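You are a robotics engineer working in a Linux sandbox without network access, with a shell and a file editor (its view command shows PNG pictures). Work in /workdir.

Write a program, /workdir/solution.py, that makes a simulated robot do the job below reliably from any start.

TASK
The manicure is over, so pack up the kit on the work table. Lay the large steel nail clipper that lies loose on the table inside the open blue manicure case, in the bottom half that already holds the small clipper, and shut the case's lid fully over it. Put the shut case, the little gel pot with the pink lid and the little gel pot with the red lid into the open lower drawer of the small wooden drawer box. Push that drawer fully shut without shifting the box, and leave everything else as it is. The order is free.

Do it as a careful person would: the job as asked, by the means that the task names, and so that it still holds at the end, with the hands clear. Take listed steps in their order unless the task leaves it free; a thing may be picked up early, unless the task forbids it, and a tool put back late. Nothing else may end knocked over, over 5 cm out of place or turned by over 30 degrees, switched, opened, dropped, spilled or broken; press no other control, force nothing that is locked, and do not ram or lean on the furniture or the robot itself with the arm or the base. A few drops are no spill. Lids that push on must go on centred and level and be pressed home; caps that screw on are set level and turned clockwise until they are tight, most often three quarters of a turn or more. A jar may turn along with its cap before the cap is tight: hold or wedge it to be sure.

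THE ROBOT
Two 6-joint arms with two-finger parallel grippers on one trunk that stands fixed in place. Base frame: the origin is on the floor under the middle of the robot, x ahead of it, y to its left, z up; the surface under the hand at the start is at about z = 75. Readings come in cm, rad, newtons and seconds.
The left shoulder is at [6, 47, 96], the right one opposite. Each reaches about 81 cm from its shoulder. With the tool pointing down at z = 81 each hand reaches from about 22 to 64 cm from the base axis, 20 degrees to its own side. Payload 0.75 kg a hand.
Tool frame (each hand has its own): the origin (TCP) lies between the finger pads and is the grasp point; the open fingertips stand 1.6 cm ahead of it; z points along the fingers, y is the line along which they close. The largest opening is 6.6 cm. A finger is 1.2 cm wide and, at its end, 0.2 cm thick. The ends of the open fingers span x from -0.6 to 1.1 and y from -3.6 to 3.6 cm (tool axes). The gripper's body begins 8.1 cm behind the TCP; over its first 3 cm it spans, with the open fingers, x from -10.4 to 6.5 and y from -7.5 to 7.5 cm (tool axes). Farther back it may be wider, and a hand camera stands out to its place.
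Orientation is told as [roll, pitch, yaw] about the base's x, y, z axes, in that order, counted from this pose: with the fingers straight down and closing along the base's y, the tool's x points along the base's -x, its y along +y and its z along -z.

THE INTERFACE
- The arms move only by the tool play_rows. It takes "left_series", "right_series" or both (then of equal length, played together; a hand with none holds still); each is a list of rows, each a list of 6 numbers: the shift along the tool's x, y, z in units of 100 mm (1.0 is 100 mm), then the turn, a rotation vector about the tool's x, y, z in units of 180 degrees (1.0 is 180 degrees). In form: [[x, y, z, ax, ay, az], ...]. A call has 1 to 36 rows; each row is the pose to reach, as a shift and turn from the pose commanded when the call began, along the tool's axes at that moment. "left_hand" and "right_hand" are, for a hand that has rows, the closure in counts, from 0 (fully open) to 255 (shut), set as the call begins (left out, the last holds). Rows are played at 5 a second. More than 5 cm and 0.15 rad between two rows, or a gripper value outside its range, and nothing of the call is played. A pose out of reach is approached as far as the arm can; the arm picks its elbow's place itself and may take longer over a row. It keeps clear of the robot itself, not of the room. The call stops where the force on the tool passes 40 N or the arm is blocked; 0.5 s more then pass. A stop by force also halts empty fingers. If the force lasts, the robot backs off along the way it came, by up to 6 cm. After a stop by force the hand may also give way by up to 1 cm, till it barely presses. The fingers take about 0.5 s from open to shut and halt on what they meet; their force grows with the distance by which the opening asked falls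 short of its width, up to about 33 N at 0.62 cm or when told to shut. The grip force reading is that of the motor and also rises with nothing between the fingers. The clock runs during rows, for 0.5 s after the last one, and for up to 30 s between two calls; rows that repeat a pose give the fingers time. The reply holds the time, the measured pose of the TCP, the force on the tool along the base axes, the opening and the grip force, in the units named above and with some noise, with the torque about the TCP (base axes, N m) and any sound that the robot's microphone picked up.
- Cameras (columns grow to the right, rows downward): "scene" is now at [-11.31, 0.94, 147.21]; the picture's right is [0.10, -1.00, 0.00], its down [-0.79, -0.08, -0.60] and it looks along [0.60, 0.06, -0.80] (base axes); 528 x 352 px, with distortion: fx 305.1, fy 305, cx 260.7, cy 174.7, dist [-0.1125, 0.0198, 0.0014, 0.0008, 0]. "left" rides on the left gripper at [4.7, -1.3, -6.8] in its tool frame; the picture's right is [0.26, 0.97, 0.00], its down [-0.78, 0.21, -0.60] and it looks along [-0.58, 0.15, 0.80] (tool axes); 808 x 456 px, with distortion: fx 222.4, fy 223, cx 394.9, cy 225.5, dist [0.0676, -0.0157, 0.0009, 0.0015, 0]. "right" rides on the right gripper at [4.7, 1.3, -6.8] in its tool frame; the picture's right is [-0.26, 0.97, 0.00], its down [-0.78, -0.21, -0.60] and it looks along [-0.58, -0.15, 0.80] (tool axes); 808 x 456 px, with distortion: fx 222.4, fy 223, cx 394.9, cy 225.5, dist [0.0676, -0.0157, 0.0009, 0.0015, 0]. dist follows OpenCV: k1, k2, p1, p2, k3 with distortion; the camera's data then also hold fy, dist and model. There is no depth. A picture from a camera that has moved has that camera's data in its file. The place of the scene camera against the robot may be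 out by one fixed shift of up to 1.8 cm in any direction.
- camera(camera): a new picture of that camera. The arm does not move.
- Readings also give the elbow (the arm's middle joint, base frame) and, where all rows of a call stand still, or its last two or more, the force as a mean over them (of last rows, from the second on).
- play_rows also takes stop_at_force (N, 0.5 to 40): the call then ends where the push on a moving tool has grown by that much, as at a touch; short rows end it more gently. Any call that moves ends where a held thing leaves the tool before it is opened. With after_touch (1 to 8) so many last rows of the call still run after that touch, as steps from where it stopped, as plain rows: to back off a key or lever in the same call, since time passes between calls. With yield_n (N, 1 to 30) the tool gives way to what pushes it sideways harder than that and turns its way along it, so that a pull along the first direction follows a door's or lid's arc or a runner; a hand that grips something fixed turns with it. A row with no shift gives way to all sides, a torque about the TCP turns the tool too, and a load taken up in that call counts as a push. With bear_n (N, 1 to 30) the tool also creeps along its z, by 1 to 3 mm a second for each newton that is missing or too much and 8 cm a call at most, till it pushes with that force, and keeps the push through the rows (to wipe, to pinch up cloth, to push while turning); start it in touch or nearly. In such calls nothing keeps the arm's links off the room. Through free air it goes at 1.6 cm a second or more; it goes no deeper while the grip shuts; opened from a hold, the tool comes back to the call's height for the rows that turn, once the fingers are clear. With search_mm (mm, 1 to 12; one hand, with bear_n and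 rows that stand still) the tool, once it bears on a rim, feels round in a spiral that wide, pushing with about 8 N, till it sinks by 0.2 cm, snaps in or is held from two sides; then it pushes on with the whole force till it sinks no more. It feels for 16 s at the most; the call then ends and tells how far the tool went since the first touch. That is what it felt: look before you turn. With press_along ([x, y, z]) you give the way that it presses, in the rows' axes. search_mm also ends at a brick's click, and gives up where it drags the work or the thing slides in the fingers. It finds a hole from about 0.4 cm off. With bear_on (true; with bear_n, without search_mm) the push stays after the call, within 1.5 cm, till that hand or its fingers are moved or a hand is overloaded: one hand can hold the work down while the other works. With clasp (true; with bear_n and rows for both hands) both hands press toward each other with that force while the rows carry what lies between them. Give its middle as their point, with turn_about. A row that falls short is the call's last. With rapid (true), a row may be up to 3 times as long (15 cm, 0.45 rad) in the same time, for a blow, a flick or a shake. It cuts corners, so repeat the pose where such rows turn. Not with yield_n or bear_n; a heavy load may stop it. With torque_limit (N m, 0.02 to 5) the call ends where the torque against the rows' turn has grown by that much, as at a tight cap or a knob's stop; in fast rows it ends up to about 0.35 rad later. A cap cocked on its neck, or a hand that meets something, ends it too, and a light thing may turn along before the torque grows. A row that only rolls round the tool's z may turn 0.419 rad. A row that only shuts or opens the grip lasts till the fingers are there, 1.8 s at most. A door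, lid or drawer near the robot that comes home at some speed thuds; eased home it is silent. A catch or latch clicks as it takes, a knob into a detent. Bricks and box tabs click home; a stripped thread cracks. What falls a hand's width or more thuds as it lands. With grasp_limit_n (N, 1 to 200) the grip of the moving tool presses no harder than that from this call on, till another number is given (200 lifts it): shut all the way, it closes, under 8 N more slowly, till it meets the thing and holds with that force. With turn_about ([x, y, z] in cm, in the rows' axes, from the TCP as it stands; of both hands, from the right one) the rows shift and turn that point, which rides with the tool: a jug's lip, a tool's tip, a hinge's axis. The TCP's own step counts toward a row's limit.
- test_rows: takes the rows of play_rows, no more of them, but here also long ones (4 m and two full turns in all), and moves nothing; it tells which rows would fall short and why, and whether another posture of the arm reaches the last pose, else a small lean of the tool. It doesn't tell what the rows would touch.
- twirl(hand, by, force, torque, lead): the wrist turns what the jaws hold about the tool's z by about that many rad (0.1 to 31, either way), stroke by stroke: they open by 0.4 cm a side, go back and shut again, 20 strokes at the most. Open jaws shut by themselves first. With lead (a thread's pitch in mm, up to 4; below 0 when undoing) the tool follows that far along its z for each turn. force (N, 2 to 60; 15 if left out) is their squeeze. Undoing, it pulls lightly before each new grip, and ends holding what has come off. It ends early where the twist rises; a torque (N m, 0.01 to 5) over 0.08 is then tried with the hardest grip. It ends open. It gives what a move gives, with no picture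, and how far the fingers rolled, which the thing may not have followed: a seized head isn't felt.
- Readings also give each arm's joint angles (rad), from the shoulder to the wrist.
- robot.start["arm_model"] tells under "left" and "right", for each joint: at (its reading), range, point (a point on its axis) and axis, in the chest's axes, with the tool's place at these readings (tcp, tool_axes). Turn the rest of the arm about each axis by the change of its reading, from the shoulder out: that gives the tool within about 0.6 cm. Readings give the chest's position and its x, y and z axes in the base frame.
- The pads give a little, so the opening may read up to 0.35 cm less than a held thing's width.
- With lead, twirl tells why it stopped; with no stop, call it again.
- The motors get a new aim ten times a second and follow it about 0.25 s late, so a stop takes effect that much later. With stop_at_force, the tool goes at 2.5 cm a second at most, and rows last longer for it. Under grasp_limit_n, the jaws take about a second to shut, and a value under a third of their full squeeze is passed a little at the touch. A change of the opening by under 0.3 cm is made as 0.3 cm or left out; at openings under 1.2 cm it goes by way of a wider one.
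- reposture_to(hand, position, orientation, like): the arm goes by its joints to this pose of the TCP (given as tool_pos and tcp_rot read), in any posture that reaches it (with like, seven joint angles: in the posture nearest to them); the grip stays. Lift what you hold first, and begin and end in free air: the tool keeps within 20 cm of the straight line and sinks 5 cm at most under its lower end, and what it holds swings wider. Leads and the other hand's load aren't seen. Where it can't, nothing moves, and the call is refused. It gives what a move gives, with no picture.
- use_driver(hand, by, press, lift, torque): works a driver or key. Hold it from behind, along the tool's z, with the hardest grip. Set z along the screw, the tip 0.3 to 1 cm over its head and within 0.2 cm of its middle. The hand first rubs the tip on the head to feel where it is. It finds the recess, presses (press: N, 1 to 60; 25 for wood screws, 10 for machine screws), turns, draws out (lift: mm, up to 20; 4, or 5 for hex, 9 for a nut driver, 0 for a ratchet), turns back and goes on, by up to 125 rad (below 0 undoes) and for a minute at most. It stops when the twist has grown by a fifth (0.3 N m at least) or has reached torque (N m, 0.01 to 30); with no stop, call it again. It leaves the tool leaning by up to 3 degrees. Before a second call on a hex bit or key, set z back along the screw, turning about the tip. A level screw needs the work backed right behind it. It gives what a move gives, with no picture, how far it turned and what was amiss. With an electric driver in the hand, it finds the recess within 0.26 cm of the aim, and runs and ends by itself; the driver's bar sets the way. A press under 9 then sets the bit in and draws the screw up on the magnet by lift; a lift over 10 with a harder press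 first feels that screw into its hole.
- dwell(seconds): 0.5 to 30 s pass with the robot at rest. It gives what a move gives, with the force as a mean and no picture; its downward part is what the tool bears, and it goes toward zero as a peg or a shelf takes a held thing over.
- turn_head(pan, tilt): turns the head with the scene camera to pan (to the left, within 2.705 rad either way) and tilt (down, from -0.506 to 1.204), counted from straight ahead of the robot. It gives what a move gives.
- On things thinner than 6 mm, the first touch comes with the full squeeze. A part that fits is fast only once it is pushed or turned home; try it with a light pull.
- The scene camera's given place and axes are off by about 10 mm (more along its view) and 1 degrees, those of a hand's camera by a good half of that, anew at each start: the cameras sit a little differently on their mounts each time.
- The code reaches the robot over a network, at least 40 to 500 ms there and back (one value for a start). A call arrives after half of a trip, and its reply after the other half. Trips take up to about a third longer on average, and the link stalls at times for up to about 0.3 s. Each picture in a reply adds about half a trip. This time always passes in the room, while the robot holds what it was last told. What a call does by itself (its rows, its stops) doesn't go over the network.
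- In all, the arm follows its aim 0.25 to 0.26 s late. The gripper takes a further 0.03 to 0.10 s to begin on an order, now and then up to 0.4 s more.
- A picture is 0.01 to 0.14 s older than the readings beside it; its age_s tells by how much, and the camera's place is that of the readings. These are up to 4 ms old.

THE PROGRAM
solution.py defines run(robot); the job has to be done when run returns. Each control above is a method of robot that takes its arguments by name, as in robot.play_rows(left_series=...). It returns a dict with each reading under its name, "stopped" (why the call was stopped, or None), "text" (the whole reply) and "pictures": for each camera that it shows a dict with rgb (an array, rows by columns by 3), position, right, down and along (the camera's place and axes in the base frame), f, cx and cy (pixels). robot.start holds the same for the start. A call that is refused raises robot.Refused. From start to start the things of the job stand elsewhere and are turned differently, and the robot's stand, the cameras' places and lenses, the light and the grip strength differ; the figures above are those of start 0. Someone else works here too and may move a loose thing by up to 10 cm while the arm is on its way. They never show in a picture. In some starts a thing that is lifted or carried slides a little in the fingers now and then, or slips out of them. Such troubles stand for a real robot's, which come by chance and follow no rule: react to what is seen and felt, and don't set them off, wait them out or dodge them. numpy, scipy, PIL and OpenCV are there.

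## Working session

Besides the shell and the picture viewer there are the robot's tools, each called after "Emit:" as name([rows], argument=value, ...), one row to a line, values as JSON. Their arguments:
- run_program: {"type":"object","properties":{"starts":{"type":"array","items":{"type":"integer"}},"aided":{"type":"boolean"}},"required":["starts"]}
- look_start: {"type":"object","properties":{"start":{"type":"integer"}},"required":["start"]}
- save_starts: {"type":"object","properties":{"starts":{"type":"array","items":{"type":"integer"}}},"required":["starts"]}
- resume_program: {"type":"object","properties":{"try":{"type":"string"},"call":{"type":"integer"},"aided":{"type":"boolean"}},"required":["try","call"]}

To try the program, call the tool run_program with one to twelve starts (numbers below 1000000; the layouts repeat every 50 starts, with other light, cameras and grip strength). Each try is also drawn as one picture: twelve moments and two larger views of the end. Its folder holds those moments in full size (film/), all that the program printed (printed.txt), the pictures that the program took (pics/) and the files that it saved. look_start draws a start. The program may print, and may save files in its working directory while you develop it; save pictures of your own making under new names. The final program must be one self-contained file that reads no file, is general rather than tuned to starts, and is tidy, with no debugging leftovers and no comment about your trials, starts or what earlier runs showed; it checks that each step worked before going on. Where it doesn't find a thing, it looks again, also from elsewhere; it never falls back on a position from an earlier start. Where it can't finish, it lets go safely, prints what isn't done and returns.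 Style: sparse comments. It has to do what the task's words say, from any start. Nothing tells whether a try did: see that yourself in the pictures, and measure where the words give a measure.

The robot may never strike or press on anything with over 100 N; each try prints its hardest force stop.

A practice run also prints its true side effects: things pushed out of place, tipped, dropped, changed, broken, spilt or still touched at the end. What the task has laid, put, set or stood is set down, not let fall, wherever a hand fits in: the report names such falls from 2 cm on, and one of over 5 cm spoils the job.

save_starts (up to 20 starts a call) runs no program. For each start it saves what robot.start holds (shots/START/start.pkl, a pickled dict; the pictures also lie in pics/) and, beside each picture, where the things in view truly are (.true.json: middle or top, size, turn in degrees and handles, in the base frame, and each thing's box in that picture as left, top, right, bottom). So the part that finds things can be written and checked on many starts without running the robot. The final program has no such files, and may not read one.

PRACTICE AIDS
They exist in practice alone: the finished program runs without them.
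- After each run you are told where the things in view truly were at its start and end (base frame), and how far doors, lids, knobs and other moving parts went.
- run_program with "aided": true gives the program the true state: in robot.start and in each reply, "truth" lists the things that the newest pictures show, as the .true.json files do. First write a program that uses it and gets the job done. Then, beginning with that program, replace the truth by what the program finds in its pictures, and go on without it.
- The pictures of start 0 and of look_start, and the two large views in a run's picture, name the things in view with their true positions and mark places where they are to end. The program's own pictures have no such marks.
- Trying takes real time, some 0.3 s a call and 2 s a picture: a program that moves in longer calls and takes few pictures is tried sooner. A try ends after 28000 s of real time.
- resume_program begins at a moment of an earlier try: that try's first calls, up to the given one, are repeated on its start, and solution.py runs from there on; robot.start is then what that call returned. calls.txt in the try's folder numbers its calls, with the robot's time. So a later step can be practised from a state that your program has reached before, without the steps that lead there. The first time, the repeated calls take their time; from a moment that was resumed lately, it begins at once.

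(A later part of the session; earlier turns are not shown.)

View /workdir/dev/a.png

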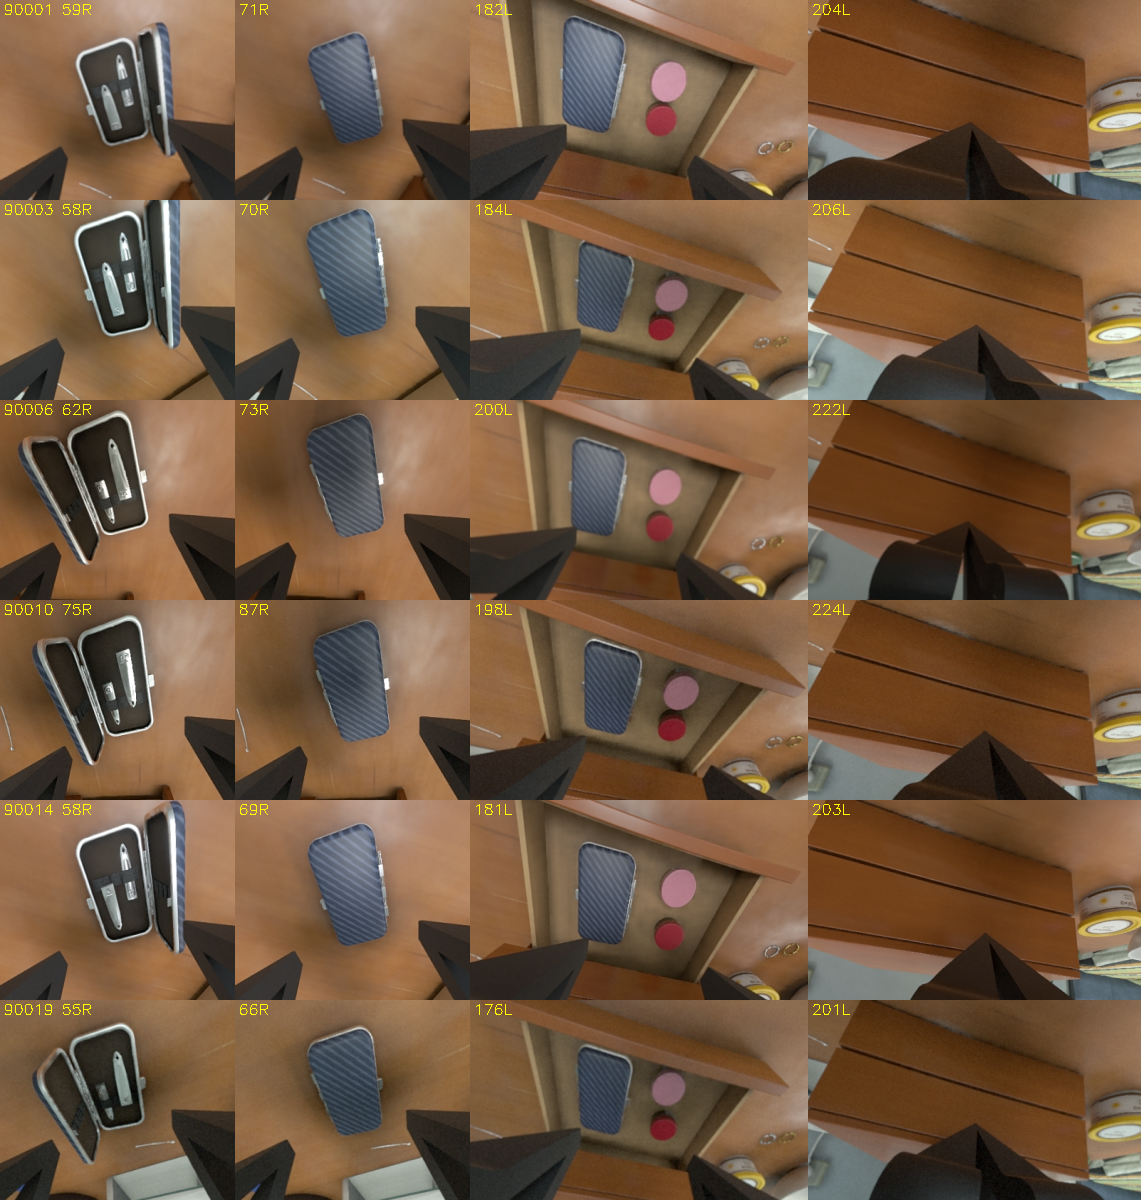

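View /workdir/dev/b.png

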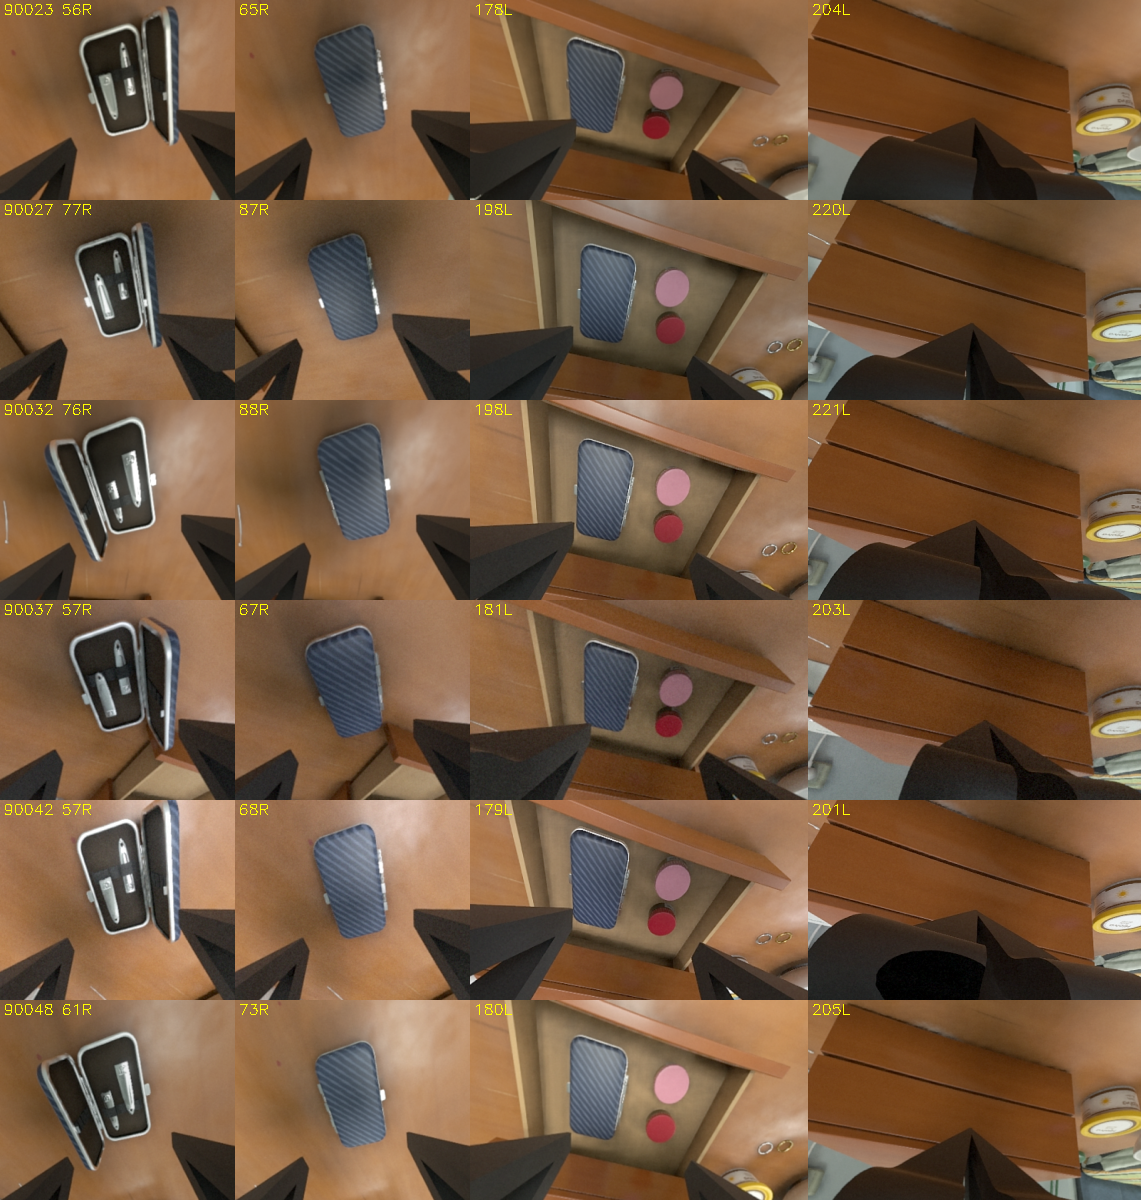

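View /workdir/dev/c.png

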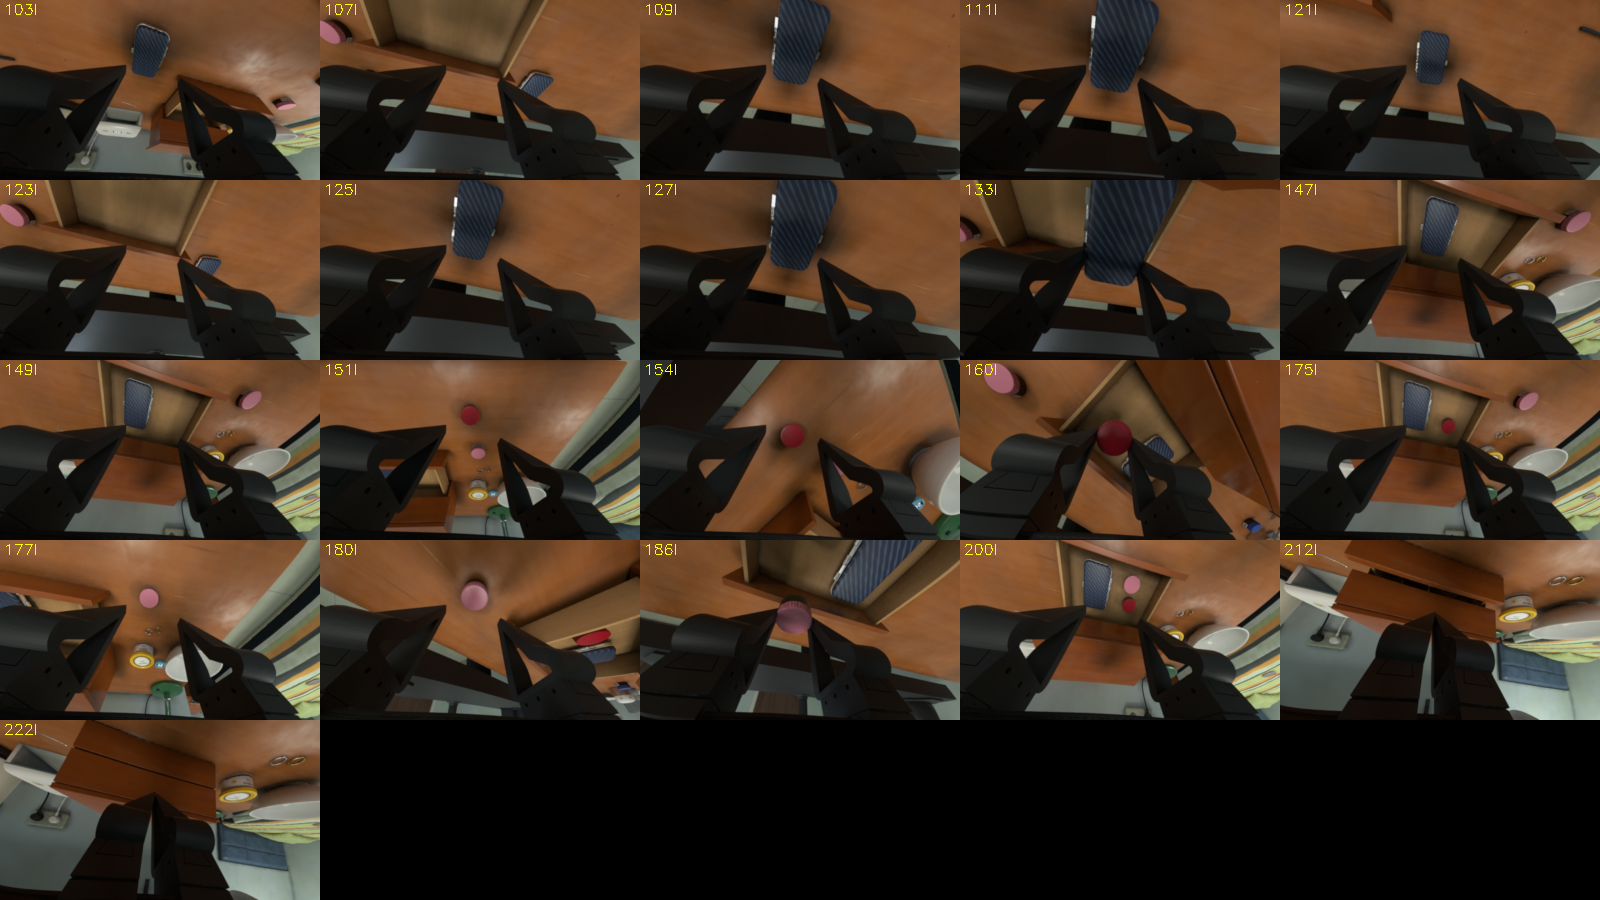

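```bash
cd /workdir; cmp solution.py runs/048_start90048/solution.py && cmp solution.py runs/047_start80000/solution.py && echo "identical to the tried file"; grep -n -E "open\(|pickle|json|imwrite|imread|truth|np\.load|import " solution.py; grep -n "print(" solution.py; grep -n -i -E "#.*(start [0-9]|trial|run [0-9]|debug|todo)" solution.py; python3 -m pyflakes solution.py 2>&1 | head; sed -n 1,26p solution.py; tail -62 solution.py
```

```text
identical to the tried file
2:import copy
3:from contextlib import suppress
4:from dataclasses import dataclass, replace
5:from functools import lru_cache
7:import cv2
8:import numpy as np
9:from scipy.ndimage import map_coordinates
10:from scipy.optimize import least_squares
11:from scipy.spatial.transform import Rotation
1838:                print("Not done: standing up a pot that lies in the drawer where the fingers do not fit round it.")
2072:                print(f"Trying again: {trouble}.")
2086:            print(f"Not done: {', '.join(name for name, _ in steps[index:])} ({trouble}).")
python3.13: No module named pyflakes
"""Pack the manicure kit into the drawer box. Lengths are in cm, angles in rad."""
import copy
from contextlib import suppress
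from dataclasses import dataclass, replace
from functools import lru_cache

import cv2
import numpy as np
from scipy.ndimage import map_coordinates
from scipy.optimize import least_squares
from scipy.spatial.transform import Rotation

TABLE = 75.0
UP = np.array([0.0, 0.0, 1.0])
DEG = np.pi / 180

# The robot
DOWN = np.diag([-1.0, 1.0, -1.0])
FLANGE = np.array([[0.0, 0.0, 1.0], [0.0, 1.0, 0.0], [-1.0, 0.0, 0.0]])
UPPER_ARM, FOREARM, HAND, ELBOW_BEND = np.hypot(30, 6), 30.0, 20.0, np.arctan2(6, 30)
MAX_OPENING = 6.6
TIP = np.array([0.47, 0.0, 1.6])
FINGER_OUTLINE = np.array([[1.245, 4.0, 0.2], [0.964, 3.324, 1.615], [-0.022, 3.293, 1.551], [-1.032, 3.556, -1.4]])
STAND = np.array([[[-50, -75, 70], [18.6, 75, 83.5]], [[-4, 38, 70], [15, 56, 97]], [[-4, -56, 70], [15, -38, 97]]])



    def prepare(self):
        self.robot.turn_head(pan=-0.1, tilt=0.92)
        for arm in self.arms:
            arm.reposture(PARKED[arm.side])
            pictures = []
            for shift in ([0, 0, 0], [-2, 10 * arm.sign, -4], [-4, 18 * arm.sign, -8]):
                if pictures:
                    arm.move((PARKED[arm.side][0] + shift, pointing(0.0, -0.25)))
                pictures.append(arm.picture())
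                arm.mount, quality = find_mount(pictures, arm.sign)
                if quality > 0.85:
                    break
        scene = self.search.scene()
        self.room.edge = table_edge(scene)
        self.room.case = next(iter(self.search.case_hints(scene, TABLE_LOW, TABLE_HIGH)), None)
        self.search.drawer(self.left)
        self.room.pots = self.search.loose_pots(scene, TABLE_LOW, TABLE_HIGH)
        self.search.park(self.left)
        return True

    def let_go(self):
        """Put back whatever is still held and lift the hands clear."""
        for arm in self.arms:
            with suppress(Trouble):
                if arm.holds():
                    self.room.travel(arm, raised(arm.load.origin, 2.5))
                    arm.touch_down(arm.load.origin)
            with suppress(Trouble):
                if arm.holds() or arm.pose()[0][2] < CRUISE - 1:
                    release(arm, max(arm.opening(), 0.0) + 1.2)
            arm.load = None

    def pursue(self, advance, tries):
        """Repeat a step, each time from a fresh look, till it tells that its aim is reached."""
        for _ in range(tries):
            try:
                if advance():
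                    return
            except Lost:
                raise
            except Trouble as trouble:
                print(f"Trying again: {trouble}.")
                self.let_go()
        raise Lost("too many attempts have failed")


def run(robot):
    job = Job(robot)
    steps = [("finding the drawer", job.prepare), ("packing and shutting the case", job.kit.advance),
             ("putting the case into the drawer", job.stowage.advance_case),
             ("putting the pots into the drawer", job.stowage.advance_pots), ("shutting the drawer", job.closer.advance)]
    for index, (_, advance) in enumerate(steps):
        try:
            job.pursue(advance, 14)
        except Exception as trouble:
            print(f"Not done: {', '.join(name for name, _ in steps[index:])} ({trouble}).")
            break
    job.let_go()
    for arm in job.arms:
        with suppress(Trouble):
            job.search.park(arm)
```

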